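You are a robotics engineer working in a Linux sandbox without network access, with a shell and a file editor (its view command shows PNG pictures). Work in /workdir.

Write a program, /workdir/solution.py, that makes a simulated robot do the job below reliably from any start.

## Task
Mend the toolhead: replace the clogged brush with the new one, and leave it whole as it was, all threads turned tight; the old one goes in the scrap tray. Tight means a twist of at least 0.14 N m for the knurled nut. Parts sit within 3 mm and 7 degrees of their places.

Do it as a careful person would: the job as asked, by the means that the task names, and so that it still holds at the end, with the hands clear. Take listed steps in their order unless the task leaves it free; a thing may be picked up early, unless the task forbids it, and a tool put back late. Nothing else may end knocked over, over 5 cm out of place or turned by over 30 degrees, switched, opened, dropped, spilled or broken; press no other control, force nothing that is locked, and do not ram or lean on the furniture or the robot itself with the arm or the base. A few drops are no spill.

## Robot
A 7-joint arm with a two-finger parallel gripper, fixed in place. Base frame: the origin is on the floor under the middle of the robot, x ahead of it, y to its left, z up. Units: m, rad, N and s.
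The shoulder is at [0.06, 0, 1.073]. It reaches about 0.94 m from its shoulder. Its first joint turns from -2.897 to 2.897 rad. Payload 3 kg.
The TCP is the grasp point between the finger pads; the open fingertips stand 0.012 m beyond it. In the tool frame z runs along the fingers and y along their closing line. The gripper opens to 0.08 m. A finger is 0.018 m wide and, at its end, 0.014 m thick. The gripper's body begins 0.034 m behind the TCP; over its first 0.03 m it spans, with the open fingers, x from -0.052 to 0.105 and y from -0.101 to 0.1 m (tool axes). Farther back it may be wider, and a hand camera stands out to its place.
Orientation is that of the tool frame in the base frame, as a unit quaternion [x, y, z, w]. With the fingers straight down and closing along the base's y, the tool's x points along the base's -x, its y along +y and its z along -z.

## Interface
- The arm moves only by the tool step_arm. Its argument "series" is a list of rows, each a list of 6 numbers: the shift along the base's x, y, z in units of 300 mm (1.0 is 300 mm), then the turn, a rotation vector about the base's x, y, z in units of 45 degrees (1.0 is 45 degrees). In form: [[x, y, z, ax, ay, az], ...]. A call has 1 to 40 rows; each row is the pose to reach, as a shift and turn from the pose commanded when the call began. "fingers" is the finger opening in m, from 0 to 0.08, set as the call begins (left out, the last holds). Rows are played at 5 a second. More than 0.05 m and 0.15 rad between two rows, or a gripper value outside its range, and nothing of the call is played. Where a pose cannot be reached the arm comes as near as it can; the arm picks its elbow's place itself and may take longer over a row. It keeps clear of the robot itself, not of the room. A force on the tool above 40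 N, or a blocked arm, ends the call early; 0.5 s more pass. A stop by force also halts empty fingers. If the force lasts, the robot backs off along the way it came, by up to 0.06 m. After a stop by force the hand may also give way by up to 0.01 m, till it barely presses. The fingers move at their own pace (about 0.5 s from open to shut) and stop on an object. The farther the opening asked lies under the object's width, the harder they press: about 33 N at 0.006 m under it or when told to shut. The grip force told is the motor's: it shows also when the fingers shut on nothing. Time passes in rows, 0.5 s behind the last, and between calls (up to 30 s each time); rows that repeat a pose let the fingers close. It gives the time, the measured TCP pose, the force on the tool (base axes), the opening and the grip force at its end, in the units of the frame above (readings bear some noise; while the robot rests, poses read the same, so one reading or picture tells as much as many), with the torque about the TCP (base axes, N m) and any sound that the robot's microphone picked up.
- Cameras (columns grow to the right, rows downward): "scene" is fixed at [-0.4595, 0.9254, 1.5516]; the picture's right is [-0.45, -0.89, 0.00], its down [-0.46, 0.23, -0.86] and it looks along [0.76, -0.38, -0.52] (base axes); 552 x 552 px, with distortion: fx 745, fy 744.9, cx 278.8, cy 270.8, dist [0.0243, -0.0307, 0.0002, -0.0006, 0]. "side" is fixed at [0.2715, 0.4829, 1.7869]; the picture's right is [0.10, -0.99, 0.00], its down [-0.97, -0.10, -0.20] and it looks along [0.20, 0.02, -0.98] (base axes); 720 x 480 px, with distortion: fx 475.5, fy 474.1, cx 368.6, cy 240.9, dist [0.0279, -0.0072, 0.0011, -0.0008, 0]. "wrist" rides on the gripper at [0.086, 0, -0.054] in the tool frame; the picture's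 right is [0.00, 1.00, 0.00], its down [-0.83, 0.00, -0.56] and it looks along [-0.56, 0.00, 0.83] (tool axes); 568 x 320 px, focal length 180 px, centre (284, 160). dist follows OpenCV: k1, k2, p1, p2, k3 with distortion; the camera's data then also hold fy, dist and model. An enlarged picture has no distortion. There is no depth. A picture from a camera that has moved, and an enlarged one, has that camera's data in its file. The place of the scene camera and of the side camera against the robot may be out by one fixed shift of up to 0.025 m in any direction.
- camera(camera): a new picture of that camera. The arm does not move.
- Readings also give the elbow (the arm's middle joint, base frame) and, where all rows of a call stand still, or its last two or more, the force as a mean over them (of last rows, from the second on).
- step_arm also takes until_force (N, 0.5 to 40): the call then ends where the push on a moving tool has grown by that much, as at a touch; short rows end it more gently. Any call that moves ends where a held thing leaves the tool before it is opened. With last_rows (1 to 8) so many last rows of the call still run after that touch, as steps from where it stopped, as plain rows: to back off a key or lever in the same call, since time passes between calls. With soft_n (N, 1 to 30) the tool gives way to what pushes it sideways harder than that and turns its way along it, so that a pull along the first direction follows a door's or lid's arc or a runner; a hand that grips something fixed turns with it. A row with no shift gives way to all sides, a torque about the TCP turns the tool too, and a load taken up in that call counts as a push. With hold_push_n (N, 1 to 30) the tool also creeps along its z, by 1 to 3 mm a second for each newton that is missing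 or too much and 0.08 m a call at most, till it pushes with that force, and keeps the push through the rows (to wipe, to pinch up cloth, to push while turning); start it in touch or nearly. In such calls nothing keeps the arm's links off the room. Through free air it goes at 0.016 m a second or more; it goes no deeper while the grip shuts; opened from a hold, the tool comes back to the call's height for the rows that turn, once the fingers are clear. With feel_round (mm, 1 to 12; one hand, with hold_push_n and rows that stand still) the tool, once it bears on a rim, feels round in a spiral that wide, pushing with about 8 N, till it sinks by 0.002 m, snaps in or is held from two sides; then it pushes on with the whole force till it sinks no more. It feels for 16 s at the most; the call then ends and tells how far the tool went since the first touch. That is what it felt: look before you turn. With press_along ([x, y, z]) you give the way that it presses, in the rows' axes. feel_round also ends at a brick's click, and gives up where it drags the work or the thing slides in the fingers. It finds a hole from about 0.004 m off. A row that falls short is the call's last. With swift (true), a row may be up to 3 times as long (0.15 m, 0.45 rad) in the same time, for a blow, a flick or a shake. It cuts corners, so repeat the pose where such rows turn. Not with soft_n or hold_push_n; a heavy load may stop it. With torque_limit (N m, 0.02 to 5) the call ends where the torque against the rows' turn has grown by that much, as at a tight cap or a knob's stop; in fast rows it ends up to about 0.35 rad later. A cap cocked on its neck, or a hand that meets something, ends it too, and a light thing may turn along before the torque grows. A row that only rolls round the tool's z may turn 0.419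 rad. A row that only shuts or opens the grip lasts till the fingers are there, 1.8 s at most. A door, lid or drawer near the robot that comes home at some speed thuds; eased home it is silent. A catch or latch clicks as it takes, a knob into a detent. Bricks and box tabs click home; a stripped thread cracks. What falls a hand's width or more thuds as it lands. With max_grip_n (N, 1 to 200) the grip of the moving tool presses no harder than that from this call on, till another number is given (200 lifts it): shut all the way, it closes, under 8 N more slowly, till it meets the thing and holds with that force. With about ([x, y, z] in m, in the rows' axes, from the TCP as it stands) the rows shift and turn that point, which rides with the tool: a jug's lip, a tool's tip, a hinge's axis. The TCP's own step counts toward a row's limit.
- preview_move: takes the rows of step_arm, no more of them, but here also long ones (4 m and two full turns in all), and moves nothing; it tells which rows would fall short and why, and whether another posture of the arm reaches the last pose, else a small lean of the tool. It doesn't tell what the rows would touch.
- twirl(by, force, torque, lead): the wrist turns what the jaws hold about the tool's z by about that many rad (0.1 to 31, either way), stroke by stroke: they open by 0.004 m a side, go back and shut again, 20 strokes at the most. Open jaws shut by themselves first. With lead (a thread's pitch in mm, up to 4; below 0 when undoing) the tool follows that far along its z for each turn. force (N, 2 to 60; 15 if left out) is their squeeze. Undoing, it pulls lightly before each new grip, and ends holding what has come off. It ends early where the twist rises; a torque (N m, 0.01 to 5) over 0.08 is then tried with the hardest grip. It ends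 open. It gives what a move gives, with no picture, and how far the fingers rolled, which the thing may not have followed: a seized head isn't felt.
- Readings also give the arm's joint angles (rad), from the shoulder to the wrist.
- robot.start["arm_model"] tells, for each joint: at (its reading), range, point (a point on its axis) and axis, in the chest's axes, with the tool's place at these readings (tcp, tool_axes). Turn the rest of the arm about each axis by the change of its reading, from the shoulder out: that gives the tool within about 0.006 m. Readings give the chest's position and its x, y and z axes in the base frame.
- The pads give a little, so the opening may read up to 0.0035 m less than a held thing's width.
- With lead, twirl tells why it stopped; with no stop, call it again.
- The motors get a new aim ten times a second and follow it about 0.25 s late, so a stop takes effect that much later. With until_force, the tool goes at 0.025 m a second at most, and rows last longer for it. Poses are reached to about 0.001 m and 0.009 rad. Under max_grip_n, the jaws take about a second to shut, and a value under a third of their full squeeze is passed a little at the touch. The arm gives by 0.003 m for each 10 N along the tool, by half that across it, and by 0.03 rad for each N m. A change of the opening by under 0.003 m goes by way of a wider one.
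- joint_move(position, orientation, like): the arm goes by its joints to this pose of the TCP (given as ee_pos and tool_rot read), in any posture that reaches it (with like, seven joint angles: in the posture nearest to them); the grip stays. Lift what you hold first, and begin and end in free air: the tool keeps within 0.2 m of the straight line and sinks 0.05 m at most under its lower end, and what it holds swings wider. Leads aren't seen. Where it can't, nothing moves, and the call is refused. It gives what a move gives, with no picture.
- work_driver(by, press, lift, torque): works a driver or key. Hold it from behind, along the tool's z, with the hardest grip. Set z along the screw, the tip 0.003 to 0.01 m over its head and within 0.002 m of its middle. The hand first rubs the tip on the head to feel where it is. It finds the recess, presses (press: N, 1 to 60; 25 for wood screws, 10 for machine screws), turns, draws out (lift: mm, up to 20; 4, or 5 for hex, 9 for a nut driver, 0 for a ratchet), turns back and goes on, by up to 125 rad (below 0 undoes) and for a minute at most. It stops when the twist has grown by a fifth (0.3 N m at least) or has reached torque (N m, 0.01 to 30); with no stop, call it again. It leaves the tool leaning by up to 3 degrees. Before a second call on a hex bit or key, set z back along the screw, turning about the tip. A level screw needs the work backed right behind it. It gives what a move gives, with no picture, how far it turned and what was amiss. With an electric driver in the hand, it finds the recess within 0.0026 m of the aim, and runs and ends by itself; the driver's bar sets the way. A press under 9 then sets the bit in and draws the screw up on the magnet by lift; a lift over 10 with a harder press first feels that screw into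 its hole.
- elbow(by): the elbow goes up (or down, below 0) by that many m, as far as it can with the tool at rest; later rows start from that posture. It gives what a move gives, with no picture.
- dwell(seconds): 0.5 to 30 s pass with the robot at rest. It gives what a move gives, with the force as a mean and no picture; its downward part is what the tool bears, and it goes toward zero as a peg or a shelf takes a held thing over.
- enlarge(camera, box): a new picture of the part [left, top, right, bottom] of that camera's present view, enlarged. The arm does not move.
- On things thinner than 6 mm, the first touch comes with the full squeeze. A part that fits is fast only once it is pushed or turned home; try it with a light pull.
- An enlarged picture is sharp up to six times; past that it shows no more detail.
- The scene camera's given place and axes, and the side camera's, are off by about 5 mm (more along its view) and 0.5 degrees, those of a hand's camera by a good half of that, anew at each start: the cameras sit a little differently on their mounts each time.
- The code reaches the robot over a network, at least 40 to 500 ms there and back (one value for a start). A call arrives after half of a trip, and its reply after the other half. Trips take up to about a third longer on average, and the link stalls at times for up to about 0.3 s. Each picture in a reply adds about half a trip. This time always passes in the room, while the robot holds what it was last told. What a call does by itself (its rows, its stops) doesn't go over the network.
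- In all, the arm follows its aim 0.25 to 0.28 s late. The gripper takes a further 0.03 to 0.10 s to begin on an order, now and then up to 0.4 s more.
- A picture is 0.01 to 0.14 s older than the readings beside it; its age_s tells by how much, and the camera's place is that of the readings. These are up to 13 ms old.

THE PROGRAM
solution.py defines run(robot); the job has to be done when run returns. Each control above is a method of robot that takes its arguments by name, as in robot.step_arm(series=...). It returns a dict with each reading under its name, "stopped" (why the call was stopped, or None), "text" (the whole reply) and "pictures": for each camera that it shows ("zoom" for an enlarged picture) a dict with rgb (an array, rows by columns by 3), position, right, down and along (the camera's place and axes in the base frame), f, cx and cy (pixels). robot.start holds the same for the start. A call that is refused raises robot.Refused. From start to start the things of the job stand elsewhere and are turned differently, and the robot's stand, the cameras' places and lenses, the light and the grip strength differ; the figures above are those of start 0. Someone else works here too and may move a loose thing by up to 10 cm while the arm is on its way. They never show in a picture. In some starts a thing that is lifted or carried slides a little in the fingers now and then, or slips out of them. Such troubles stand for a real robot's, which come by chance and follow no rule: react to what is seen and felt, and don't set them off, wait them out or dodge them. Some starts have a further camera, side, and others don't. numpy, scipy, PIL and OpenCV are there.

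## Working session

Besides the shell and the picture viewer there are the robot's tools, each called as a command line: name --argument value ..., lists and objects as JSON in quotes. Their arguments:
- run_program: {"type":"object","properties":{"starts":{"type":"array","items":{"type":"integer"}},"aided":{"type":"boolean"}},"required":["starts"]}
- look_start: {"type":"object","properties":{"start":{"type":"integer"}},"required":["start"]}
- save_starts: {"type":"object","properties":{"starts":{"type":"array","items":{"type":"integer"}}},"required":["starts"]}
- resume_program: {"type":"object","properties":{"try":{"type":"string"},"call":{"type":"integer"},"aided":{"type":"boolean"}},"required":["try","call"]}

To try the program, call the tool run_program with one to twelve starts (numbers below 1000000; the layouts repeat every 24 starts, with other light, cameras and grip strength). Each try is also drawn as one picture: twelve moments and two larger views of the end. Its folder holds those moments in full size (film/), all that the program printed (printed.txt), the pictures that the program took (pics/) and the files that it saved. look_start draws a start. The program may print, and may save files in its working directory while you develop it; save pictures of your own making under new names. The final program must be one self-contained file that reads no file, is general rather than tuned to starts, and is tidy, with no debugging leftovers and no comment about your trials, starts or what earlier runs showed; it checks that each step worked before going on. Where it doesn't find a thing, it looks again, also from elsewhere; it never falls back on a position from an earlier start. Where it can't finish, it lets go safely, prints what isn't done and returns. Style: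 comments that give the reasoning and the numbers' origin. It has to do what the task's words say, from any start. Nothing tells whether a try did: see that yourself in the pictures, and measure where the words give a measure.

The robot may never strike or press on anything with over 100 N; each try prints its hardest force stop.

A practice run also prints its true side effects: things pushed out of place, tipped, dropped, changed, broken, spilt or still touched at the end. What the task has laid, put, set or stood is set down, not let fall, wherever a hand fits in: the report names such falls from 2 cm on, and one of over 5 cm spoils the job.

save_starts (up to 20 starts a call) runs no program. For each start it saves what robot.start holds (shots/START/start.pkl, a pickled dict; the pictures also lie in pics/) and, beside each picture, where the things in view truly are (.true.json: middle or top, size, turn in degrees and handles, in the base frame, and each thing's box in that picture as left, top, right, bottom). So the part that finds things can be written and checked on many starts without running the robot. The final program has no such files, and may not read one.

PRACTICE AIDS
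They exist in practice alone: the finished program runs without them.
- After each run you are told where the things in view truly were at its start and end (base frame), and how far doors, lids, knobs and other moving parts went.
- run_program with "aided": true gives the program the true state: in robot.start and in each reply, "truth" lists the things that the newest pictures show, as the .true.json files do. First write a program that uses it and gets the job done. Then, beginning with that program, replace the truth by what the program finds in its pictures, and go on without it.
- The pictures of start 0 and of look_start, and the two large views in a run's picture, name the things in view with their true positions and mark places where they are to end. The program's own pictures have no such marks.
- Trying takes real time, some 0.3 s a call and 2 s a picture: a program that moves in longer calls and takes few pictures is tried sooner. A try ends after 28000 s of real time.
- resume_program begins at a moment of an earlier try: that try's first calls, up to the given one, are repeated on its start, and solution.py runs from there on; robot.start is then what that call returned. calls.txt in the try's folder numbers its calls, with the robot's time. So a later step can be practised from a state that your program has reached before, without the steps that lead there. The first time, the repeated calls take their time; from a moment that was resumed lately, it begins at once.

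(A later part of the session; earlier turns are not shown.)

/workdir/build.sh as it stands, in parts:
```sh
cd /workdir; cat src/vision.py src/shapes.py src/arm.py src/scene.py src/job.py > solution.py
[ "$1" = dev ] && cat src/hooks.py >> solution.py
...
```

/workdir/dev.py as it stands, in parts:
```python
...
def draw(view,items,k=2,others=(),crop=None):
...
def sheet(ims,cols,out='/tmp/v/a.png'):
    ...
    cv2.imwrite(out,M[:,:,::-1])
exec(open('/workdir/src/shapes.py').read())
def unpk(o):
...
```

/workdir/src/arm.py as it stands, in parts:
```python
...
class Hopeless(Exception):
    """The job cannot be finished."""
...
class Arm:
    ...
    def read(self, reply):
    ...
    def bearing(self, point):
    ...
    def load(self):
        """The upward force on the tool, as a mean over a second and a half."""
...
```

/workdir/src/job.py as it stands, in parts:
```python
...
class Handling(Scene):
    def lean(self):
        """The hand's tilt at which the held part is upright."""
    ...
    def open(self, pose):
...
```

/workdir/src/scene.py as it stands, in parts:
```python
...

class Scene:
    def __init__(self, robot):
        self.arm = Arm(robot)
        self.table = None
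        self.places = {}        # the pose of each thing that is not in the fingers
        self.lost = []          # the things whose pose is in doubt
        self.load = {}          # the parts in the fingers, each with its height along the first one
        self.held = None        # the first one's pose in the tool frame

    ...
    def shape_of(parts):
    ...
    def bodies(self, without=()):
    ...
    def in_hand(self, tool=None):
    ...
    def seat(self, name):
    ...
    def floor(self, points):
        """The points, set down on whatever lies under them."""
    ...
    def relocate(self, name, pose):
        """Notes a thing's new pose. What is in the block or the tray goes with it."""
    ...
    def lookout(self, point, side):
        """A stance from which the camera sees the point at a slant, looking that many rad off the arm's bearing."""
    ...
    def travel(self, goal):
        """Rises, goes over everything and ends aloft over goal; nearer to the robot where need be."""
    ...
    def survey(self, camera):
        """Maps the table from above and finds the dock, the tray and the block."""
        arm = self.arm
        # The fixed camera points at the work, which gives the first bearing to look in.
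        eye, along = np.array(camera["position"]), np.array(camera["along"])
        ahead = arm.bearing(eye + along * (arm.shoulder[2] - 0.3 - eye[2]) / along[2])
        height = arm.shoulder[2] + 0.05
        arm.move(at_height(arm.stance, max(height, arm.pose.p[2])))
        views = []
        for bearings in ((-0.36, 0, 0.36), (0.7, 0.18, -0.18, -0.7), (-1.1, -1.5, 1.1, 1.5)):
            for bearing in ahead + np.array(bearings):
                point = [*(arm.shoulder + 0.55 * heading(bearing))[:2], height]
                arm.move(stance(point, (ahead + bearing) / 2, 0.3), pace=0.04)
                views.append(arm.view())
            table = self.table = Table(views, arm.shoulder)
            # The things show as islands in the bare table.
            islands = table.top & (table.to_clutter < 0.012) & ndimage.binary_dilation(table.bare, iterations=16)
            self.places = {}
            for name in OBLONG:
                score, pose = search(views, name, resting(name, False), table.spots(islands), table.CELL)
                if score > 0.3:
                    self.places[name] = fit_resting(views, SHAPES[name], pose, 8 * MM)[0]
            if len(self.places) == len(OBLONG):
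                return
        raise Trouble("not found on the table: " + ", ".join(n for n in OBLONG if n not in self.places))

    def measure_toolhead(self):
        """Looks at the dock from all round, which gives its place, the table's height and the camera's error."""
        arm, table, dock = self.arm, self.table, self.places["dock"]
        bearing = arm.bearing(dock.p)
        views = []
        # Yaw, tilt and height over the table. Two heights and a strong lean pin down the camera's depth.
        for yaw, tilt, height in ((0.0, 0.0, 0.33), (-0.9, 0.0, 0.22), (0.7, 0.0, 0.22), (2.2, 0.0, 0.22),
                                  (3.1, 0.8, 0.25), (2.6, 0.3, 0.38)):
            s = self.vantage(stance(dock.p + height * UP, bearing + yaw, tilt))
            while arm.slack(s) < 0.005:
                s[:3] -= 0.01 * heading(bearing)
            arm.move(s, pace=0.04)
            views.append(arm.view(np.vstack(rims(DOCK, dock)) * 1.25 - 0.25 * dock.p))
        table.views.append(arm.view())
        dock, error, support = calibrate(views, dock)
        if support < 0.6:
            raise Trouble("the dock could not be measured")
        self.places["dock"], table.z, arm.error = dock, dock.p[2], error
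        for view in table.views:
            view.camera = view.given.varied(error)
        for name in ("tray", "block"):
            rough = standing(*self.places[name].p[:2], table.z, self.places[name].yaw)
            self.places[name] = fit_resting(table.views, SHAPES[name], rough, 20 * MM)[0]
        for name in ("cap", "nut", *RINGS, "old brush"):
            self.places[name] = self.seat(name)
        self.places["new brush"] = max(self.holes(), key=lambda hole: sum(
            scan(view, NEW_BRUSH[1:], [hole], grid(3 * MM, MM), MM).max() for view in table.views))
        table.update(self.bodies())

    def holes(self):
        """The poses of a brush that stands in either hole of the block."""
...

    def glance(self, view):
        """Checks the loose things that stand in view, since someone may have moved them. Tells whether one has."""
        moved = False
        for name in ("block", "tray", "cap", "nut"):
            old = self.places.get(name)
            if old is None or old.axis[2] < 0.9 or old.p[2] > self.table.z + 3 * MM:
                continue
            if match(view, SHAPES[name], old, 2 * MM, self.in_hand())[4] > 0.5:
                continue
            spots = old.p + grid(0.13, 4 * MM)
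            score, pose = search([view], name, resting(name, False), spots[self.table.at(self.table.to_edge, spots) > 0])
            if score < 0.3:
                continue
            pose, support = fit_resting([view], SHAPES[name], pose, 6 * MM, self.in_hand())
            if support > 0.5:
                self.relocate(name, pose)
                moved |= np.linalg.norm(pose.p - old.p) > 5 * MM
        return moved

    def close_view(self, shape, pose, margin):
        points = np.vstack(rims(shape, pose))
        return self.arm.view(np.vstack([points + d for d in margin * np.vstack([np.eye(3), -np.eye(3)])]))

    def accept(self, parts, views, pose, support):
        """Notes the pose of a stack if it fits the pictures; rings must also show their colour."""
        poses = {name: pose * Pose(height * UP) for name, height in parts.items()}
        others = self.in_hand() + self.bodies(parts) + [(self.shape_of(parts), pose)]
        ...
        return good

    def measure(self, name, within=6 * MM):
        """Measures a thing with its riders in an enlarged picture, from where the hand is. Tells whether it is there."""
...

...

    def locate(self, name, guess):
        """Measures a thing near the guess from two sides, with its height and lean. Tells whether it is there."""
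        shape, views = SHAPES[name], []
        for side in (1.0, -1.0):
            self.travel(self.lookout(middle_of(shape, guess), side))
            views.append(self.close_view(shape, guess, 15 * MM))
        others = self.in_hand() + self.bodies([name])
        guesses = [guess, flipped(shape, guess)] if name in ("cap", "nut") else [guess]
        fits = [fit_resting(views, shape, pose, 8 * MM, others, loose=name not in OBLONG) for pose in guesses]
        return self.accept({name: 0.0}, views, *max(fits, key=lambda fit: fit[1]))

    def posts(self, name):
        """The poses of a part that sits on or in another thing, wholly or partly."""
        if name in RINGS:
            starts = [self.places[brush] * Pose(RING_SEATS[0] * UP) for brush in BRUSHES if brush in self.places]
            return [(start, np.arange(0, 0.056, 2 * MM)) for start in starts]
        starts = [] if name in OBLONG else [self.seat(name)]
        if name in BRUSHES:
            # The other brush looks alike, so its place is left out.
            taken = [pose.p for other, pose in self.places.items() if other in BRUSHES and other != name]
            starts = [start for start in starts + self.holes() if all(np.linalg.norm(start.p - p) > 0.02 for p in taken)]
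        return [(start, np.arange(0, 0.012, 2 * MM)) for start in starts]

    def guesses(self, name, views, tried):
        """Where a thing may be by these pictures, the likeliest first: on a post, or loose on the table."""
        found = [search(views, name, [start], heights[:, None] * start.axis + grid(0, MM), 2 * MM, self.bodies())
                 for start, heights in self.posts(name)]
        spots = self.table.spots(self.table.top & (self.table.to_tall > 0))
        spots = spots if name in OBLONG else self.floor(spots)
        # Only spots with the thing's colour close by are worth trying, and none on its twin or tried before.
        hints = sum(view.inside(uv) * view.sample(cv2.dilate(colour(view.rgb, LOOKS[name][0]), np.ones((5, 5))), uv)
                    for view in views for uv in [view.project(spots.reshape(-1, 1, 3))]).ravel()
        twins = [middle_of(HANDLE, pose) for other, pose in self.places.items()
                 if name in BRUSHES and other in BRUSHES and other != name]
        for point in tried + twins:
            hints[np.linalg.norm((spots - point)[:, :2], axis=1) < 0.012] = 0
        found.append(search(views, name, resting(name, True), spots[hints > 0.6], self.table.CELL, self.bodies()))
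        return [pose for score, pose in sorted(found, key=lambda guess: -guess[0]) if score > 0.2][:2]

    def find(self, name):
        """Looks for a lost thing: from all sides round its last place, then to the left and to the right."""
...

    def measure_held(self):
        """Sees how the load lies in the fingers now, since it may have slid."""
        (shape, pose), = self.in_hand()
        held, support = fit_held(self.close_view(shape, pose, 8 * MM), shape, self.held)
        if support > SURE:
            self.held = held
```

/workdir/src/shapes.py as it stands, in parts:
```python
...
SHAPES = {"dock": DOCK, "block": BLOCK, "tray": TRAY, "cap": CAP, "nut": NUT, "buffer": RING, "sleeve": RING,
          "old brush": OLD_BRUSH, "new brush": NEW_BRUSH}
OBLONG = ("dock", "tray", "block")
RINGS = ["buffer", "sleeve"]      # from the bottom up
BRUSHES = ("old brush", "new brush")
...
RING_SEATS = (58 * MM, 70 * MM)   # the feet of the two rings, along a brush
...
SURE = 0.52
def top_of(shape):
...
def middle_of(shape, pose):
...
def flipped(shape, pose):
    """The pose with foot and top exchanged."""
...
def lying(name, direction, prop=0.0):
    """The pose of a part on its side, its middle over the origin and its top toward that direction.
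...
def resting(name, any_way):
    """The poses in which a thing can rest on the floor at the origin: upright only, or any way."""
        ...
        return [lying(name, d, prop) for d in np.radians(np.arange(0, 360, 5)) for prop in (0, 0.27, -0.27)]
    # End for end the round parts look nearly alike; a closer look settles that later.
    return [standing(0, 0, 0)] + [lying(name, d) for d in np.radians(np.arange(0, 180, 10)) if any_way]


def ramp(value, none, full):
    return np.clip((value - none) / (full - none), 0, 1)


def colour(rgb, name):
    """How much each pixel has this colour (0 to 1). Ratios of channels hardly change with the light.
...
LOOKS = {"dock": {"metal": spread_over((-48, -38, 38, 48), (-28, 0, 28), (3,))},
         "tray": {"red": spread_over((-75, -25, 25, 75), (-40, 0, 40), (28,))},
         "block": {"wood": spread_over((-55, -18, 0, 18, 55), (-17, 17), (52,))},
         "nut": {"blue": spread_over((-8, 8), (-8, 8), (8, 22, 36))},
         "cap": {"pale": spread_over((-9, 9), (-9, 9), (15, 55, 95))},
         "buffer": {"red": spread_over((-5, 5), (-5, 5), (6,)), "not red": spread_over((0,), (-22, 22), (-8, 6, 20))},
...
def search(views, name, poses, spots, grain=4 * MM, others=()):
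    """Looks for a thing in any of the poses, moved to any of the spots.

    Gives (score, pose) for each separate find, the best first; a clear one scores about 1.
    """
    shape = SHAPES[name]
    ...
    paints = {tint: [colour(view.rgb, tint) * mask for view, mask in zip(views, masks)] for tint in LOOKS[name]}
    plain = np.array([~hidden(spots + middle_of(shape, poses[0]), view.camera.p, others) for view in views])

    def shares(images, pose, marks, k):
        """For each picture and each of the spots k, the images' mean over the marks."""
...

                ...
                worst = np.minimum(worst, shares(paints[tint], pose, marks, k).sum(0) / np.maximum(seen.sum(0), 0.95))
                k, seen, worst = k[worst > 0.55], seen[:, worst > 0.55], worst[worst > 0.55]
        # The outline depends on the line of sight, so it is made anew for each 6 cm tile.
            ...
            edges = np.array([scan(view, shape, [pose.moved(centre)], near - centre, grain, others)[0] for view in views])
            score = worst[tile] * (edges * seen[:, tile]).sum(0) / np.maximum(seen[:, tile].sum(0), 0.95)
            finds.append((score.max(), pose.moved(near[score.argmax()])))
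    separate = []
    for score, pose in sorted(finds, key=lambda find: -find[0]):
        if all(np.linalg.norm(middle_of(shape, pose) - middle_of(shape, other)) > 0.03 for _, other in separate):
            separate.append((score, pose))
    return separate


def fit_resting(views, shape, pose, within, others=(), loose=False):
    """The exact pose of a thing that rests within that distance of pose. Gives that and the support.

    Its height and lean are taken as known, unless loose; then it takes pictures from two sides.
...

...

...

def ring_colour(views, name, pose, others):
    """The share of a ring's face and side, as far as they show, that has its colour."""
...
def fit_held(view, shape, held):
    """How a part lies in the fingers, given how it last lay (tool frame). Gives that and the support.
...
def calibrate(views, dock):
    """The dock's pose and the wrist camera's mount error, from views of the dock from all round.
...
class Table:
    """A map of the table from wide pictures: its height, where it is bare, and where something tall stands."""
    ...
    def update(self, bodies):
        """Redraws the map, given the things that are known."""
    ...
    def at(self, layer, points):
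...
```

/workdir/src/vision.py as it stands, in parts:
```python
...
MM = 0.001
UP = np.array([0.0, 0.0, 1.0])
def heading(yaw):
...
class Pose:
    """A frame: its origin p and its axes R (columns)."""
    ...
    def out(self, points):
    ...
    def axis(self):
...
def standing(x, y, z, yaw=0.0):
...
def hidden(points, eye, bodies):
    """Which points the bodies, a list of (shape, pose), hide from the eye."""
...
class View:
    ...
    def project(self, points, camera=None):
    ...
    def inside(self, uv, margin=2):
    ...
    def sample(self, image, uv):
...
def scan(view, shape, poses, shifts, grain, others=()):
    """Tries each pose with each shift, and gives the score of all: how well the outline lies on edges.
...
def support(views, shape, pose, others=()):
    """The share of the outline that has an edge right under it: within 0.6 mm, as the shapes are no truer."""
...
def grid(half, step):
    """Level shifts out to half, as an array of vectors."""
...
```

```bash
cd /workdir && python - <<'E'
p='src/shapes.py'; s=open(p).read()
old=s[s.index("    # End for end the round parts look nearly alike"):s.index("def ramp")]
s=s.replace(old,'''    poses = [standing(0, 0, 0)] + [standing(0, 0, 12 * MM)] * (name == "sleeve")      # that one on the buffer
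    # End for end the round parts look nearly alike; a closer look settles that later.
    return poses + [lying(name, d) for d in np.radians(np.arange(0, 180, 10)) if any_way]


''')
open(p,'w').write(s)

p='src/scene.py'; s=open(p).read()
s=s.replace('''                score, pose = search(views, name, resting(name, False), table.spots(islands), table.CELL)
                if score > 0.3:
                    self.places[name] = fit_resting(views, SHAPES[name], pose, 8 * MM)[0]
''','''                for pose in search(views, name, resting(name, False), table.spots(islands), table.CELL)[:1]:
                    self.places[name] = fit_resting(views, SHAPES[name], pose, 8 * MM)[0]
''')
s=s.replace('''        dock, error, support = calibrate(views, dock)
        if support < 0.6:''','''        dock, error, fit = calibrate(views, dock)
        if fit < 0.6:''')
a=s.index("    def glance(self"); b=s.index("    def close_view")
s=s[:a]+'''    def glance(self, view):
        """Checks the loose things that stand in view, since someone may have moved them. Tells whether one has."""
        moved = False
        for name in ("block", "tray", "cap", "nut"):
            old = self.places.get(name)
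            if old is None or old.axis[2] < 0.9 or old.p[2] > self.table.z + 3 * MM:
                continue
            shape, others = SHAPES[name], self.in_hand() + self.bodies([name])
            before = support([view], shape, old, others)
            if before > 0.85:
                continue
            spots = old.p + grid(0.13, 4 * MM)
            for pose in search([view], name, resting(name, False), spots[self.table.at(self.table.to_edge, spots) > 0])[:1]:
                pose, fit = fit_resting([view], shape, pose, 6 * MM, others)
                if fit > max(before + 0.15, SURE):
                    self.relocate(name, pose)
                    moved |= np.linalg.norm(pose.p - old.p) > 5 * MM
        return moved

'''+s[b:]
a=s.index("    def accept(self"); b=s.index("    def measure(self")
s=s[:a]+'''    def accept(self, parts, views, pose, fit):
        """Notes the pose of a stack if it fits the pictures; rings must also show their colour."""
        poses = {name: pose * Pose(height * UP) for name, height in parts.items()}
        others = self.in_hand() + self.bodies(parts) + [(self.shape_of(parts), pose)]
        good = fit > SURE and all(ring_colour(views, ring, poses[ring], others) > 0.4 for ring in RINGS if ring in parts)
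        for name in poses if good else ():
            self.relocate(name, poses[name])
        return good

'''+s[b:]
a=s.index("    def locate(self"); b=s.index("    def measure_held")
s=s[:a]+'''    def locate(self, name, guess):
        """Measures a thing near the guess from two sides, with its height and lean. Tells whether it is there."""
        views = []
        for side in (1.0, -1.0):
            self.travel(self.lookout(middle_of(SHAPES[name], guess), side))
            views.append(self.close_view(SHAPES[name], guess, 15 * MM))
        return self.identify(name, guess, views)

    def identify(self, name, guess, views):
        """Fits a thing either way up, and a brush with or without the rings that were lost with it."""
        options = [({name: 0.0}, guess)]
        if name in ("cap", "nut"):
            options.append(({name: 0.0}, flipped(SHAPES[name], guess)))
        elif name in BRUSHES and set(RINGS) <= set(self.lost):
            options.append(({name: 0.0, **dict(zip(RINGS, RING_SEATS))}, guess))
        fits = [(parts, *fit_resting(views, self.shape_of(parts), pose, 8 * MM, self.in_hand() + self.bodies(parts),
                                     loose=name not in OBLONG)) for parts, pose in options]
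        return any(self.accept(parts, views, pose, fit) for parts, pose, fit in sorted(fits, key=lambda f: -f[2]))

    def posts(self, name):
        """The poses of a part that sits on or in another thing, wholly or partly."""
        def along(start, length):
            return [start * Pose(height * UP) for height in np.arange(0, length, 2 * MM)]

        if name == "buffer" and "sleeve" not in self.lost:
            under = [self.places["sleeve"] * Pose(-12 * MM * UP)]
        else:
            under = []
        if name in RINGS:
            return under + [pose for brush in BRUSHES if brush in self.places
                            for pose in along(self.places[brush] * Pose(RING_SEATS[0] * UP), 0.056)]
        starts = [] if name in OBLONG else [self.seat(name)]
        if name in BRUSHES:
            # The other brush looks alike, so its place is left out.
            taken = [pose.p for other, pose in self.places.items() if other in BRUSHES and other != name]
            starts = [start for start in starts + self.holes() if all(np.linalg.norm(start.p - p) > 0.02 for p in taken)]
        return [pose for start in starts for pose in along(start, 0.012)]

    def guesses(self, name, views, around):
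        """Where a thing may be by these pictures, the likeliest first: on a post, or loose within 0.45 m."""
        table, shape, others = self.table, SHAPES[name], self.bodies()
        posts = self.posts(name)
        scores = [sum(scan(view, shape, [pose], grid(MM, MM), 2 * MM, others).max() for view in views) for pose in posts]
        found = [posts[np.argmax(scores)]] if max(scores, default=0) > POST * len(views) else []
        # Only spots with the thing's colour close by are worth trying.
        points = np.dstack([table.xy, np.full(table.xy.shape[:2], table.z + 0.01)])
        hints = sum(view.inside(uv) * view.sample(colour(view.rgb, next(iter(LOOKS[name]))), uv)
                    for view in views for uv in [view.project(points)])
        near = ndimage.distance_transform_edt(hints < 0.6) * table.CELL < top_of(shape) / 2 + 0.01
        spots = table.spots(near & table.top & (table.to_tall > 0) & (np.linalg.norm(table.xy - around[:2], axis=2) < 0.45))
        spots = spots if name in OBLONG else self.floor(spots)
        return found + search(views, name, resting(name, True), spots, table.CELL, others)

    def find(self, name):
        """Looks for a lost thing: from all sides round its last place, then to the left and to the right."""
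        last, tried = self.places[name].p, []
        for aside in (0, 0.25, -0.25):
            point, views = last + aside * heading(self.arm.bearing(last) + np.pi / 2), []
            for sides in ((1.0, -0.6), (2.2, 3.1)):
                for side in sides:
                    self.travel(self.lookout(point, side))
                    views.append(self.arm.view())
                    self.glance(views[-1])
                    if name not in self.lost:
                        return
                guesses = [(guess, middle_of(SHAPES[name], guess)) for guess in self.guesses(name, views, point)]
                fresh = [(guess, middle) for guess, middle in guesses
                         if all(np.linalg.norm(middle - other) > 0.01 for other in tried)]
                for guess, middle in fresh[:2]:
                    if self.locate(name, guess):
                        return
                    tried.append(middle)
        raise Hopeless(f"the {name} is nowhere to be seen")

'''+s[b:]
s=s.replace('''        held, support = fit_held(self.close_view(shape, pose, 8 * MM), shape, self.held)
        if support > SURE:''','''        held, fit = fit_held(self.close_view(shape, pose, 8 * MM), shape, self.held)
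        # Little else can lie between the fingers, so less support will do.
        if fit > 0.8 * SURE:''')
s=s.replace("class Scene:","POST = 0.3\n\n\nclass Scene:")
open(p,'w').write(s)

p='src/shapes.py'; s=open(p).read()
s=s.replace('''    Gives (score, pose) for each separate find, the best first; a clear one scores about 1.
''','''    Gives the pose of each separate find, the best first.
''')
old=s[s.index("    separate = []"):s.index("def fit_resting")]
s=s.replace(old,'''    separate = []
    for score, pose in sorted(finds, key=lambda find: -find[0]):
        # A clear find scores about 1, a small or half hidden one 0.4.
        middle = middle_of(shape, pose)
        if score > 0.25 and all(np.linalg.norm(middle - middle_of(shape, other)) > 0.03 for other in separate):
            separate.append(pose); pose.score = score
    return separate


''')
open(p,'w').write(s)
E
cat > /tmp/f1.py <<'E'
import sys,time; sys.path.insert(0,'/workdir')
from dev import *
exec(open('src/arm.py').read()); exec(open('src/scene.py').read())
A=pickle.load(open('drops.pkl','rb'))
def scene(r):
    D,G=map(unpk,A[r]); s=Scene.__new__(Scene); s.load={}; s.places=dict(D['places']); s.lost=[n for n in s.places if n not in OBLONG]
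    s.table=Table(D['views'],D['shoulder']); s.table.z=D['z']
    s.table.update(s.bodies()); return s,D,G
def err(name,p,G): return int(1e3*np.linalg.norm(middle_of(SHAPES[name],p)-middle_of(SHAPES[name],G[name]))), int(np.degrees(np.arccos(np.clip(p.axis@G[name].axis,-1,1))))
if __name__=='__main__':
  for r in A:
    s,D,G=scene(r); print(r)
    for name in sys.argv[1].split(','):
        if name not in G: continue
        for nv in (2,4):
            k='buffer' if name=='sleeve' else name
            views=D['wide'][k][:nv]
            t0=time.time(); f=s.guesses(name,views,D['drops'][k])
            print('  ',name,nv,'%.1fs'%(time.time()-t0),[(round(float(getattr(p,'score',-1)),2),*err(name,p,G)) for p in f[:4]])
        f=[p for p in f if err(name,p,G)[0]<20]
        if f and D['near'][name]:
            acc=s.accept; sups=[]
            def a(parts,views,pose,fit): sups.append((len(parts),round(float(fit),2),err(name,pose,G))); return acc(parts,views,pose,fit)
            s.accept=a; keep=dict(s.places),list(s.lost); t0=time.time()
            print('      identify',s.identify(name,f[0],D['near'][name]),sups,'%.1fs'%(time.time()-t0)); s.accept=acc; s.places,s.lost=keep
E
(timeout 550 python /tmp/f1.py "old brush,cap,sleeve" > /tmp/o1.txt 2>&1 &  timeout 550 python /tmp/f1.py "new brush,nut,buffer" > /tmp/o2.txt 2>&1; wait); cat /tmp/o1.txt /tmp/o2.txt
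```

```text
025_start0
   old brush 2 0.6s []
   old brush 4 1.2s [(0.47, 3, 4)]
      identify True [(1, 0.64, (2, 3))] 4.6s
   cap 2 5.4s [(0.61, 365, 78), (0.6, 1, 1), (0.49, 361, 61), (0.4, 304, 81)]
   cap 4 8.8s [(0.71, 1, 1), (0.66, 350, 71), (0.36, 454, 88), (0.34, 248, 11)]
      identify True [(1, 0.7, (0, 0))] 4.1s
   sleeve 2 0.6s [(0.35, 4, 118)]
   sleeve 4 1.2s [(0.48, 6, 88)]
      identify False [(1, 0.45, (5, 94))] 0.9s
025_start11
   old brush 2 1.0s [(0.96, 3, 2)]
   old brush 4 1.5s [(0.83, 3, 2)]
      identify True [(1, 0.84, (0, 0))] 6.5s
   cap 2 5.0s [(-1.0, 205, 90), (0.61, 3, 2), (0.55, 447, 37), (0.43, 168, 7)]
   cap 4 10.5s [(0.58, 3, 2), (0.55, 447, 37), (0.54, 199, 17), (0.43, 168, 7)]
      identify True [(1, 0.73, (0, 0))] 2.9s
   sleeve 2 0.5s [(0.51, 4, 91)]
   sleeve 4 0.9s [(0.51, 5, 91)]
      identify True [(1, 0.57, (2, 92))] 0.2s
025_start3
   old brush 2 0.9s [(0.74, 1, 1)]
   old brush 4 1.5s [(0.84, 1, 1)]
      identify True [(1, 0.9, (0, 0))] 5.4s
   cap 2 5.9s [(0.64, 144, 55), (0.56, 3, 175), (0.52, 399, 95), (0.42, 174, 155)]
   cap 4 8.2s [(0.73, 168, 55), (0.64, 144, 55), (0.5, 3, 175), (0.5, 404, 95)]
      identify True [(1, 0.65, (0, 0))] 2.6s
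   sleeve 2 0.6s [(-1.0, 342, 89), (0.46, 2, 2)]
   sleeve 4 1.1s [(-1.0, 342, 89), (0.54, 2, 2)]
      identify True [(1, 0.92, (0, 3))] 0.7s
025_start5
   old brush 2 1.6s [(0.58, 2, 0)]
   old brush 4 2.3s [(0.6, 2, 0)]
      identify True [(1, 0.86, (0, 0))] 5.1s
   sleeve 2 0.6s [(0.93, 1, 2)]
   sleeve 4 1.1s [(0.92, 1, 2)]
      identify True [(1, 0.87, (0, 0))] 0.2s
025_start6
   old brush 2 0.5s []
   old brush 4 2.3s [(0.5, 2, 2)]
      identify True [(1, 0.85, (0, 0))] 6.7s
   cap 2 3.5s [(0.88, 1, 0), (0.75, 306, 89), (0.67, 274, 89), (0.42, 282, 0)]
   cap 4 5.9s [(0.82, 295, 89), (0.7, 1, 0), (0.36, 327, 89), (0.28, 261, 89)]
      identify True [(1, 0.71, (1, 179))] 0.5s
   sleeve 2 0.6s [(0.53, 59, 14)]
   sleeve 4 0.9s []
025_start8
   old brush 2 1.0s [(0.6, 5, 2)]
   old brush 4 1.5s [(0.46, 5, 2)]
      identify True [(1, 0.86, (0, 0))] 6.4s
   cap 2 6.2s [(0.62, 122, 161), (0.6, 113, 131), (0.5, 74, 101), (0.43, 3, 1)]
   cap 4 9.7s [(0.63, 105, 141), (0.61, 113, 131), (0.56, 3, 1), (0.45, 75, 101)]
      identify True [(1, 0.62, (0, 0))] 2.7s
   sleeve 2 0.6s [(0.38, 3, 1)]
   sleeve 4 1.1s [(0.47, 3, 1)]
      identify True [(1, 0.87, (0, 1))] 0.2s
025_start9
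   old brush 2 1.3s [(1.03, 3, 4), (0.84, 44, 29), (0.27, 81, 147)]
   old brush 4 2.0s [(0.92, 4, 0)]
      identify True [(1, 0.84, (0, 0))] 4.5s
   cap 2 4.9s [(0.48, 515, 92), (0.45, 2, 2), (0.4, 225, 7), (0.38, 180, 52)]
   cap 4 11.9s [(0.47, 519, 92), (0.44, 2, 2), (0.39, 217, 62), (0.37, 435, 89)]
      identify True [(1, 0.65, (0, 0))] 2.5s
   sleeve 2 0.5s [(0.43, 2, 110)]
   sleeve 4 1.0s [(0.42, 2, 90)]
      identify False [(1, 0.51, (6, 95))] 0.6s
025_start0
   new brush 2 7.8s [(0.59, 363, 80), (0.45, 3, 2), (0.4, 326, 107), (0.36, 27, 158)]
   new brush 4 11.4s [(0.59, 363, 80), (0.48, 356, 75), (0.43, 2, 2), (0.4, 326, 107)]
      identify True [(1, 0.79, (0, 1))] 8.1s
   nut 2 0.7s [(0.9, 1, 179), (0.43, 33, 89)]
   nut 4 0.9s [(1.03, 1, 179)]
      identify True [(1, 0.96, (0, 0))] 0.4s
   buffer 2 0.7s [(0.54, 5, 88), (0.3, 309, 89)]
   buffer 4 2.1s [(0.85, 2, 2), (0.5, 306, 87), (0.35, 352, 90), (0.27, 307, 2)]
      identify True [(1, 0.88, (0, 3))] 0.2s
025_start11
   new brush 2 10.9s [(0.67, 4, 1), (0.5, 129, 75), (0.39, 105, 44), (0.38, 157, 39)]
   new brush 4 20.8s [(0.77, 2, 1), (0.52, 132, 115), (0.39, 112, 63), (0.38, 157, 39)]
      identify True [(1, 0.9, (0, 0))] 7.4s
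   nut 2 0.4s [(0.82, 2, 0)]
   nut 4 0.6s [(0.81, 2, 0)]
      identify True [(1, 0.96, (0, 0))] 0.3s
   buffer 2 1.0s [(0.76, 2, 4), (0.55, 386, 74), (0.35, 290, 54), (0.3, 188, 35)]
   buffer 4 1.7s [(0.68, 2, 5), (0.45, 331, 54), (0.36, 139, 55)]
      identify True [(1, 0.97, (0, 0))] 0.6s
025_start3
   new brush 2 8.6s [(0.6, 393, 137), (0.59, 1, 3), (0.42, 335, 169), (0.4, 187, 117)]
   new brush 4 15.1s [(0.6, 393, 137), (0.59, 1, 3), (0.33, 339, 103), (0.27, 373, 119)]
      identify True [(1, 0.79, (0, 0))] 5.2s
   nut 2 0.5s [(0.96, 2, 0)]
   nut 4 0.7s [(0.92, 2, 0)]
      identify True [(1, 0.95, (0, 0))] 0.4s
   buffer 2 1.8s [(-1.0, 345, 89), (0.6, 1, 172), (0.53, 204, 166), (0.53, 283, 72)]
   buffer 4 2.2s [(-1.0, 345, 89), (0.74, 1, 172), (0.34, 274, 166), (0.29, 220, 42)]
      identify True [(1, 0.95, (0, 177))] 0.6s
025_start5
   new brush 2 8.7s [(0.55, 307, 37), (0.5, 2, 2)]
   new brush 4 15.3s [(0.54, 2, 2), (0.42, 323, 91), (0.41, 296, 66), (0.4, 267, 81)]
      identify True [(1, 0.73, (0, 0))] 6.6s
   buffer 2 1.2s [(0.78, 2, 177), (0.39, 361, 177), (0.34, 340, 177), (0.3, 65, 87)]
   buffer 4 2.3s [(0.91, 2, 177), (0.28, 50, 87)]
      identify True [(1, 0.94, (0, 178))] 0.2s
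025_start6
   new brush 2 8.6s [(0.75, 316, 120), (0.62, 259, 50), (0.52, 254, 119), (0.46, 234, 70)]
   new brush 4 11.6s [(0.45, 279, 98), (0.39, 392, 133), (0.38, 242, 49), (0.37, 208, 48)]
   nut 2 0.7s [(0.91, 2, 8)]
   nut 4 0.8s [(0.75, 2, 1)]
      identify True [(1, 0.83, (0, 178))] 2.1s
   buffer 2 1.1s [(0.88, 221, 88), (0.59, 341, 88), (0.53, 302, 106), (0.38, 238, 88)]
   buffer 4 1.7s [(0.36, 274, 80), (0.34, 323, 88), (0.34, 300, 88), (0.29, 232, 78)]
025_start8
   new brush 2 7.1s [(0.78, 2, 1), (0.64, 440, 130), (0.61, 337, 67), (0.53, 509, 79)]
   new brush 4 13.9s [(0.77, 2, 1), (0.56, 325, 69), (0.54, 393, 84), (0.53, 411, 77)]
      identify True [(1, 0.74, (0, 0))] 4.9s
   nut 2 0.3s [(0.53, 6, 3), (0.27, 24, 26)]
   nut 4 0.6s [(0.75, 3, 3)]
      identify True [(1, 0.81, (0, 179))] 1.6s
   buffer 2 0.8s [(0.43, 155, 88), (0.27, 392, 88)]
   buffer 4 1.4s [(0.4, 155, 88), (0.29, 411, 89)]
025_start9
   new brush 2 5.2s [(0.51, 25, 166), (0.46, 438, 134), (0.42, 459, 72), (0.38, 13, 16)]
   new brush 4 9.5s [(0.7, 268, 155), (0.58, 1, 1), (0.4, 503, 151), (0.38, 35, 167)]
      identify True [(1, 0.78, (0, 0))] 4.6s
   buffer 2 0.8s [(0.95, 2, 1)]
   buffer 4 1.4s [(0.93, 2, 1), (0.4, 282, 91)]
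      identify True [(1, 0.97, (0, 1))] 0.2s
```

```bash
cd /workdir && python - <<'E'
p='src/shapes.py'; s=open(p).read()
s=s.replace('''            score = worst[tile] * (edges * seen[:, tile]).sum(0) / np.maximum(seen[:, tile].sum(0), 0.95)
''','''            # A find in several pictures counts for more than a find in one.
            score = worst[tile] * (edges * seen[:, tile]).sum(0) / (seen[:, tile].sum(0) + 0.5)
''')
s=s.replace('''        # A clear find scores about 1, a small or half hidden one 0.4.''','''        # A clear find scores about 0.7, a small or half hidden one 0.3.''').replace("if score > 0.25 and","if score > 0.2 and")
open(p,'w').write(s)

p='src/scene.py'; s=open(p).read()
a=s.index("    def locate(self"); b=s.index("    def measure_held")
s=s[:a]+'''    def two_views(self, name, guess):
        """Enlarged pictures of a place from two sides, which give a thing's height and lean as well."""
        views = []
        for side in (1.0, -1.0):
            self.travel(self.lookout(middle_of(SHAPES[name], guess), side))
            views.append(self.close_view(SHAPES[name], guess, 15 * MM))
        return views

    def identify(self, name, guess, views):
        """Fits a thing either way up, and a brush with or without the rings. Tells whether it is there."""
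        options = [({name: 0.0}, guess)]
        if name in ("cap", "nut"):
            options.append(({name: 0.0}, flipped(SHAPES[name], guess)))
        elif name in BRUSHES and set(RINGS) <= set(self.lost):
            options.append(({name: 0.0, **dict(zip(RINGS, RING_SEATS))}, guess))
        fits = [(parts, *fit_resting(views, self.shape_of(parts), pose, 8 * MM, self.in_hand() + self.bodies(parts),
                                     loose=name not in OBLONG)) for parts, pose in options]
        return any(self.accept(parts, views, pose, fit) for parts, pose, fit in sorted(fits, key=lambda f: -f[2]))

    def posts(self, name):
        """The poses of a part that sits on or in another thing, wholly or partly."""
        def along(start, length):
            return [start * Pose(height * UP) for height in np.arange(0, length, 2 * MM)]

        if name in RINGS:
            return [pose for brush in BRUSHES if brush in self.places and brush not in self.lost
                    for pose in along(self.places[brush] * Pose(RING_SEATS[0] * UP), 0.056)]
        starts = [] if name in OBLONG else [self.seat(name)]
        if name in BRUSHES:
            # The other brush looks alike, so its place is left out.
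            taken = [pose.p for other, pose in self.places.items() if other in BRUSHES and other != name]
            starts = [start for start in starts + self.holes() if all(np.linalg.norm(start.p - p) > 0.02 for p in taken)]
        return [pose for start in starts for pose in along(start, 0.012)]

    def on_posts(self, name, views):
        """The post that the part most likely is on by these pictures, if any."""
        posts = self.posts(name)
        scores = [np.mean([scan(view, SHAPES[name], [pose], grid(MM, MM), 2 * MM, self.bodies()).max() for view in views])
                  for pose in posts]
        found = [posts[np.argmax(scores)]] if max(scores, default=0) > 0.25 else []
        if name == "buffer" and "sleeve" not in self.lost:      # the sleeve hides it, if it is still on top
            found.append(self.places["sleeve"] * Pose(-12 * MM * UP))
        return found

    def on_floor(self, name, views, around, radius, grain):
        """Where the thing may stand or lie by these pictures, within that radius of a point; the likeliest first."""
        table = self.table
        spots = around + grid(radius, grain)
        spots = spots[(table.at(table.to_edge, spots) > 0) & (table.at(table.to_tall, spots) > 0)]
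        spots = np.c_[spots[:, :2], np.full(len(spots), table.z)] if name in OBLONG else self.floor(spots)
        return search(views, name, resting(name, True), spots, grain, self.bodies())

    def find(self, name):
        """Looks for a lost thing: from all sides round its last place, then to the left and to the right."""
        last, tried = self.places[name].p, []
        for aside in (0, 0.25, -0.25):
            point, views = last + aside * heading(self.arm.bearing(last) + np.pi / 2), []
            # A part that falls from the hand's height rolls up to 0.4 m.
            for sides, radius in (((1.0, -0.6), 0.2), ((2.2, 3.1), 0.42)):
                for side in sides:
                    self.travel(self.lookout(point, side))
                    views.append(self.arm.view())
                    self.glance(views[-1])
                    if name not in self.lost:
                        return
                if any(self.identify(name, guess, self.two_views(name, guess)) for guess in self.on_posts(name, views)):
                    return
                guesses = [guess for guess in self.on_floor(name, views, point, radius, 5 * MM)
                           if all(np.linalg.norm(guess.p - other.p) > 0.01 for other in tried)]
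                for guess in guesses[:3]:
                    # The close pictures tell better how it lies, and whether its colours are right.
                    close = self.two_views(name, guess)
                    for pose in self.on_floor(name, close, middle_of(SHAPES[name], guess), 12 * MM, 2 * MM)[:1]:
                        if self.identify(name, pose, close):
                            return
                    tried.append(guess)
        raise Hopeless(f"the {name} is nowhere to be seen")

'''+s[b:]
s=s.replace("POST = 0.3\n\n\n","")
open(p,'w').write(s)

p='src/shapes.py'; s=open(p).read()
old=s[s.index("    plain = np.array([~hidden(spots"):s.index("    def shares(images")]
s=s.replace(old,'''    if len(spots) > 500:
        # Only spots with the thing's first colour close by are worth trying.
        hints = sum(view.inside(uv) * view.sample(paint, uv) for view, paint in zip(views, next(iter(paints.values())))
                    for uv in [view.project(spots[None] + 0.01 * UP)])[0]
        spots = spots[np.isfinite(cKDTree(spots[hints > 0.6]).query(spots, distance_upper_bound=reach)[0])]
    plain = np.array([~hidden(spots + middle_of(shape, poses[0]), view.camera.p, others) for view in views])

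''') if False else s
open(p,'w').write(s)
E
cat > /tmp/f1.py <<'E'
import sys,time; sys.path.insert(0,'/workdir')
from dev import *
exec(open('src/arm.py').read()); exec(open('src/scene.py').read())
A=pickle.load(open('drops.pkl','rb'))
def scene(r):
    D,G=map(unpk,A[r]); s=Scene.__new__(Scene); s.load={}; s.places=dict(D['places']); s.lost=[n for n in s.places if n not in OBLONG]
    s.table=Table(D['views'],D['shoulder']); s.table.z=D['z']
    s.table.update(s.bodies()); return s,D,G
def err(name,p,G): return int(1e3*np.linalg.norm(middle_of(SHAPES[name],p)-middle_of(SHAPES[name],G[name]))), int(np.degrees(np.arccos(np.clip(p.axis@G[name].axis,-1,1))))
if __name__=='__main__':
  for r in A:
    s,D,G=scene(r); print(r)
    for name in sys.argv[1].split(','):
        if name not in G: continue
        k='buffer' if name=='sleeve' else name; line='   '+name
        for nv,rad in ((2,.2),(4,.42)):
            views=D['wide'][k][:nv]
            t0=time.time(); f=s.on_floor(name,views,D['drops'][k],rad,5*MM)
            line+=' | %d post%d %.1fs %s'%(nv,len(s.on_posts(name,views)),time.time()-t0,[(round(float(getattr(p,'score',-1)),2),*err(name,p,G)) for p in f[:3]])
        print(line)
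        f=[p for p in f if err(name,p,G)[0]<20]
        if f and D['near'][name]:
            acc=s.accept; sups=[]
            def a(parts,views,pose,fit): sups.append((len(parts),round(float(fit),2),err(name,pose,G))); return acc(parts,views,pose,fit)
            s.accept=a; keep=dict(s.places),list(s.lost); t0=time.time()
            g=s.on_floor(name,D['near'][name],middle_of(SHAPES[name],f[0]),12*MM,2*MM)
            print('        close',[(round(float(p.score),2),*err(name,p,G)) for p in g],g and s.identify(name,g[0],D['near'][name]),sups,'%.1fs'%(time.time()-t0)); s.accept=acc; s.places,s.lost=keep
E
(timeout 570 python /tmp/f1.py "old brush,cap,sleeve,nut" > /tmp/o1.txt 2>&1 &  timeout 570 python /tmp/f1.py "new brush,buffer" > /tmp/o2.txt 2>&1; wait); cat /tmp/o1.txt /tmp/o2.txt
```

```text
025_start0
   old brush | 2 post0 2.0s [] | 4 post0 10.9s [(0.39, 2, 5)]
        close [] [] [] 0.1s
   cap | 2 post0 2.9s [(0.48, 1, 1), (0.34, 364, 78), (0.34, 306, 81)] | 4 post0 9.4s [(0.63, 1, 1), (0.42, 357, 8), (0.4, 327, 81)]
        close [(0.62, 0, 1)] True [(1, 0.69, (0, 0))] 3.3s
   sleeve | 2 post0 0.3s [] | 4 post0 1.3s [(0.4, 1, 98)]
        close [(0.95, 0, 177)] True [(1, 0.83, (0, 179))] 0.9s
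   nut | 2 post0 0.5s [] | 4 post0 3.5s [(0.78, 3, 179)]
        close [(1.23, 1, 179)] True [(1, 0.96, (0, 0))] 0.7s
025_start11
   old brush | 2 post1 2.6s [(0.79, 2, 2)] | 4 post0 12.1s [(0.76, 2, 2)]
        close [(0.87, 1, 2)] True [(1, 0.81, (0, 0))] 6.2s
   cap | 2 post1 2.1s [(0.52, 2, 2), (0.35, 168, 7), (0.29, 346, 12)] | 4 post1 10.7s [(0.53, 2, 2), (0.43, 204, 7), (0.36, 451, 37)]
        close [(0.55, 0, 2)] True [(1, 0.71, (1, 0))] 2.9s
   sleeve | 2 post0 0.4s [(0.41, 4, 91)] | 4 post0 1.5s [(0.49, 1, 172)]
        close [(0.96, 1, 176)] True [(1, 0.94, (0, 179))] 1.0s
   nut | 2 post0 0.8s [(0.64, 2, 0)] | 4 post0 3.4s [(0.71, 2, 0)]
        close [(1.37, 1, 0)] True [(1, 0.93, (0, 0))] 0.6s
025_start3
   old brush | 2 post0 3.3s [(0.59, 2, 1)] | 4 post0 10.7s [(0.76, 2, 1)]
        close [(1.12, 1, 1)] True [(1, 0.91, (0, 0))] 5.1s
   cap | 2 post0 2.1s [(0.5, 144, 55), (0.44, 3, 175), (0.29, 174, 155)] | 4 post0 9.4s [(0.58, 168, 55), (0.51, 144, 55), (0.43, 3, 175)]
        close [(0.45, 2, 175)] True [(1, 0.68, (0, 0))] 2.8s
   sleeve | 2 post0 0.4s [(0.38, 4, 88)] | 4 post0 1.7s [(0.46, 2, 2)]
        close [(0.94, 2, 9)] True [(1, 0.81, (1, 1))] 0.9s
   nut | 2 post0 0.9s [(0.82, 0, 0)] | 4 post0 3.5s [(0.88, 0, 0)]
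        close [(1.53, 0, 0)] True [(1, 0.95, (0, 0))] 0.6s
025_start5
   old brush | 2 post0 3.9s [(0.46, 2, 4)] | 4 post0 10.1s [(0.49, 2, 4)]
        close [(1.03, 0, 0)] True [(1, 0.86, (0, 0))] 6.4s
   sleeve | 2 post0 0.5s [(0.71, 2, 2)] | 4 post0 1.6s [(0.79, 2, 2)]
        close [(1.51, 0, 2)] True [(1, 0.87, (0, 0))] 0.4s
025_start6
   old brush | 2 post0 1.8s [] | 4 post0 10.2s [(0.4, 6, 2)]
        close [] [] [] 0.1s
   cap | 2 post0 1.1s [(0.71, 0, 0), (0.23, 240, 0)] | 4 post0 6.2s [(0.74, 286, 89), (0.65, 0, 0), (0.24, 319, 89)]
        close [(0.76, 0, 0)] True [(1, 0.72, (1, 179))] 0.6s
   sleeve | 2 post0 0.4s [(0.3, 68, 81)] | 4 post0 1.1s []
   nut | 2 post0 0.8s [(0.75, 1, 1)] | 4 post0 3.0s [(0.7, 1, 1)]
        close [(1.16, 0, 1)] True [(1, 0.82, (0, 178))] 2.2s
025_start8
   old brush | 2 post0 3.4s [(0.36, 5, 2)] | 4 post0 11.7s [(0.34, 11, 12)]
        close [(0.81, 2, 2)] True [(1, 0.86, (0, 0))] 5.4s
   cap | 2 post0 3.3s [(0.45, 124, 151), (0.45, 116, 131), (0.38, 79, 111)] | 4 post0 10.1s [(0.48, 114, 141), (0.45, 116, 131), (0.45, 3, 1)]
        close [(0.58, 1, 1)] True [(1, 0.62, (0, 0))] 3.9s
   sleeve | 2 post0 0.4s [(0.27, 4, 1)] | 4 post0 1.6s [(0.56, 1, 1)]
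        close [(1.46, 1, 1)] True [(1, 0.87, (0, 1))] 0.4s
   nut | 2 post0 0.8s [(0.4, 6, 3)] | 4 post0 3.4s [(0.63, 6, 3)]
        close [(1.05, 2, 3)] True [(1, 0.81, (0, 179))] 2.0s
025_start9
   old brush | 2 post0 2.4s [(0.28, 27, 26), (0.23, 80, 147)] | 4 post0 9.5s [(0.78, 5, 0)]
        close [(1.03, 1, 0)] True [(1, 0.83, (0, 0))] 4.2s
   cap | 2 post0 1.9s [(0.36, 2, 2), (0.25, 193, 62)] | 4 post0 10.6s [(0.41, 2, 2), (0.38, 522, 92), (0.29, 216, 62)]
        close [(0.39, 0, 2)] True [(1, 0.64, (0, 0))] 2.7s
   sleeve | 2 post0 0.4s [(0.35, 2, 110)] | 4 post0 1.5s [(0.36, 3, 90)]
        close [(1.09, 1, 0)] True [(1, 0.78, (0, 0))] 0.7s
025_start0
   new brush | 2 post0 3.0s [(0.27, 7, 2), (0.26, 226, 52), (0.25, 24, 169)] | 4 post0 12.9s [(0.44, 360, 80), (0.38, 2, 2), (0.37, 356, 106)]
        close [(0.84, 1, 2)] True [(1, 0.83, (0, 0))] 7.4s
   buffer | 2 post0 0.3s [(0.42, 1, 2)] | 4 post0 1.9s [(0.71, 1, 2), (0.29, 317, 88), (0.24, 338, 90)]
        close [(1.55, 1, 2)] True [(1, 0.9, (0, 2))] 0.4s
025_start11
   new brush | 2 post0 4.2s [(0.53, 3, 1), (0.3, 114, 58), (0.26, 117, 130)] | 4 post0 17.5s [(0.57, 3, 1), (0.49, 121, 126), (0.47, 262, 115)]
        close [(0.91, 1, 1)] True [(1, 0.91, (0, 0))] 7.7s
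   buffer | 2 post0 0.8s [(0.43, 1, 4), (0.26, 186, 35)] | 4 post0 2.8s [(0.48, 1, 5), (0.3, 315, 54), (0.28, 139, 114)]
        close [(1.08, 1, 4)] True [(1, 0.96, (0, 1))] 0.7s
025_start3
   new brush | 2 post0 4.1s [(0.5, 2, 2), (0.29, 194, 117), (0.26, 313, 137)] | 4 post0 16.7s [(0.52, 2, 2), (0.41, 405, 131), (0.32, 324, 56)]
        close [(0.74, 1, 2)] True [(1, 0.8, (0, 0))] 6.6s
   buffer | 2 post0 0.8s [(0.45, 2, 172), (0.42, 204, 166), (0.22, 207, 92)] | 4 post0 2.5s [(0.63, 2, 172), (0.28, 274, 166), (0.26, 221, 42)]
        close [(1.27, 0, 176)] True [(1, 0.96, (0, 179))] 0.8s
025_start5
   new brush | 2 post0 7.0s [(0.65, 2, 2)] | 4 post0 23.2s [(0.69, 2, 2), (0.37, 275, 91), (0.3, 324, 66)]
        close [(0.73, 1, 2)] True [(1, 0.76, (0, 0))] 5.8s
   buffer | 2 post0 0.5s [(0.63, 2, 177), (0.23, 64, 87)] | 4 post0 2.7s [(0.76, 2, 177), (0.23, 51, 87), (0.21, 366, 91)]
        close [(1.53, 0, 177)] True [(1, 0.93, (0, 179))] 0.4s
025_start6
   new brush | 2 post0 2.8s [(0.27, 212, 77), (0.27, 248, 69)] | 4 post0 14.3s [(0.41, 274, 98), (0.33, 243, 49), (0.29, 397, 133)]
   buffer | 2 post0 0.4s [(0.2, 54, 104)] | 4 post0 2.4s [(0.3, 269, 80), (0.27, 313, 80), (0.27, 301, 88)]
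025_start8
   new brush | 2 post0 2.7s [(0.64, 2, 1)] | 4 post0 19.0s [(0.69, 2, 1), (0.46, 412, 77), (0.37, 357, 64)]
        close [(0.85, 2, 1)] True [(1, 0.74, (0, 0))] 5.9s
   buffer | 2 post0 0.4s [(0.37, 156, 88)] | 4 post0 2.2s [(0.32, 160, 1), (0.23, 408, 89)]
025_start9
   new brush | 2 post0 3.6s [(0.4, 24, 166), (0.3, 12, 12), (0.23, 63, 166)] | 4 post0 16.5s [(0.5, 4, 1), (0.45, 272, 157), (0.29, 63, 166)]
        close [(0.82, 1, 1)] True [(1, 0.78, (0, 0))] 6.5s
   buffer | 2 post0 0.4s [(0.76, 3, 1)] | 4 post0 2.2s [(0.79, 3, 1), (0.25, 282, 91)]
        close [(1.7, 0, 1)] True [(1, 0.97, (0, 2))] 0.4s
```

```bash
cd /workdir && sed -i 's/worst > 0.55/worst > 0.45/g' src/shapes.py && cat > /tmp/f2.py <<'E'
exec(open('/tmp/f1.py').read().split("if __name__")[0])
ims=[]
for r in A:
  s=None
  for name in ('cap','nut'):
    D,G=map(unpk,A[r])
    if name not in G or not D['near'][name]: continue
    sh=SHAPES[name]; vs=D['near'][name]; oth=[(SHAPES[n],p) for n,p in G.items() if n in OBLONG]
    f=[fit_resting(vs,sh,p,8*MM,oth,loose=True) for p in (G[name],flipped(sh,G[name]))]
    T=log(r)[-1][3][{'cap':'storage cap','nut':'knurled nut'}[name]]
    print(r,name,[round(float(x[1]),3) for x in f],G[name].axis.round(1),T.get('tilt'))
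    if abs(f[0][1]-f[1][1])<.07 or f[1][1]>f[0][1]:
        best=max(f,key=lambda x:x[1])[0]
        ims+=[draw(v,[(sh,best)],1) for v in vs]
sheet(ims,4)
E
python /tmp/f2.py
```

```text
025_start0 cap [0.69, 0.59] [ 0.  1. -0.] 90
025_start0 nut [0.958, 0.704] [ 0.  0. -1.] 180
025_start11 cap [0.728, 0.627] [-0.8  0.5 -0. ] 90
025_start11 nut [0.926, 0.693] [0. 0. 1.] 0
025_start3 cap [0.642, 0.642] [-1.  -0.3  0. ] 90
025_start3 nut [0.952, 0.701] [-0.  0.  1.] 0
025_start6 cap [0.699, 0.717] [-0.  0.  1.] 0
025_start6 nut [0.766, 0.833] [ 0.7  0.7 -0. ] 90
025_start8 cap [0.617, 0.547] [ 1. -0.  0.] 90
025_start8 nut [0.725, 0.801] [ 0.6  0.8 -0. ] 90
025_start9 cap [0.653, 0.552] [-0.2  1.   0. ] 90
```

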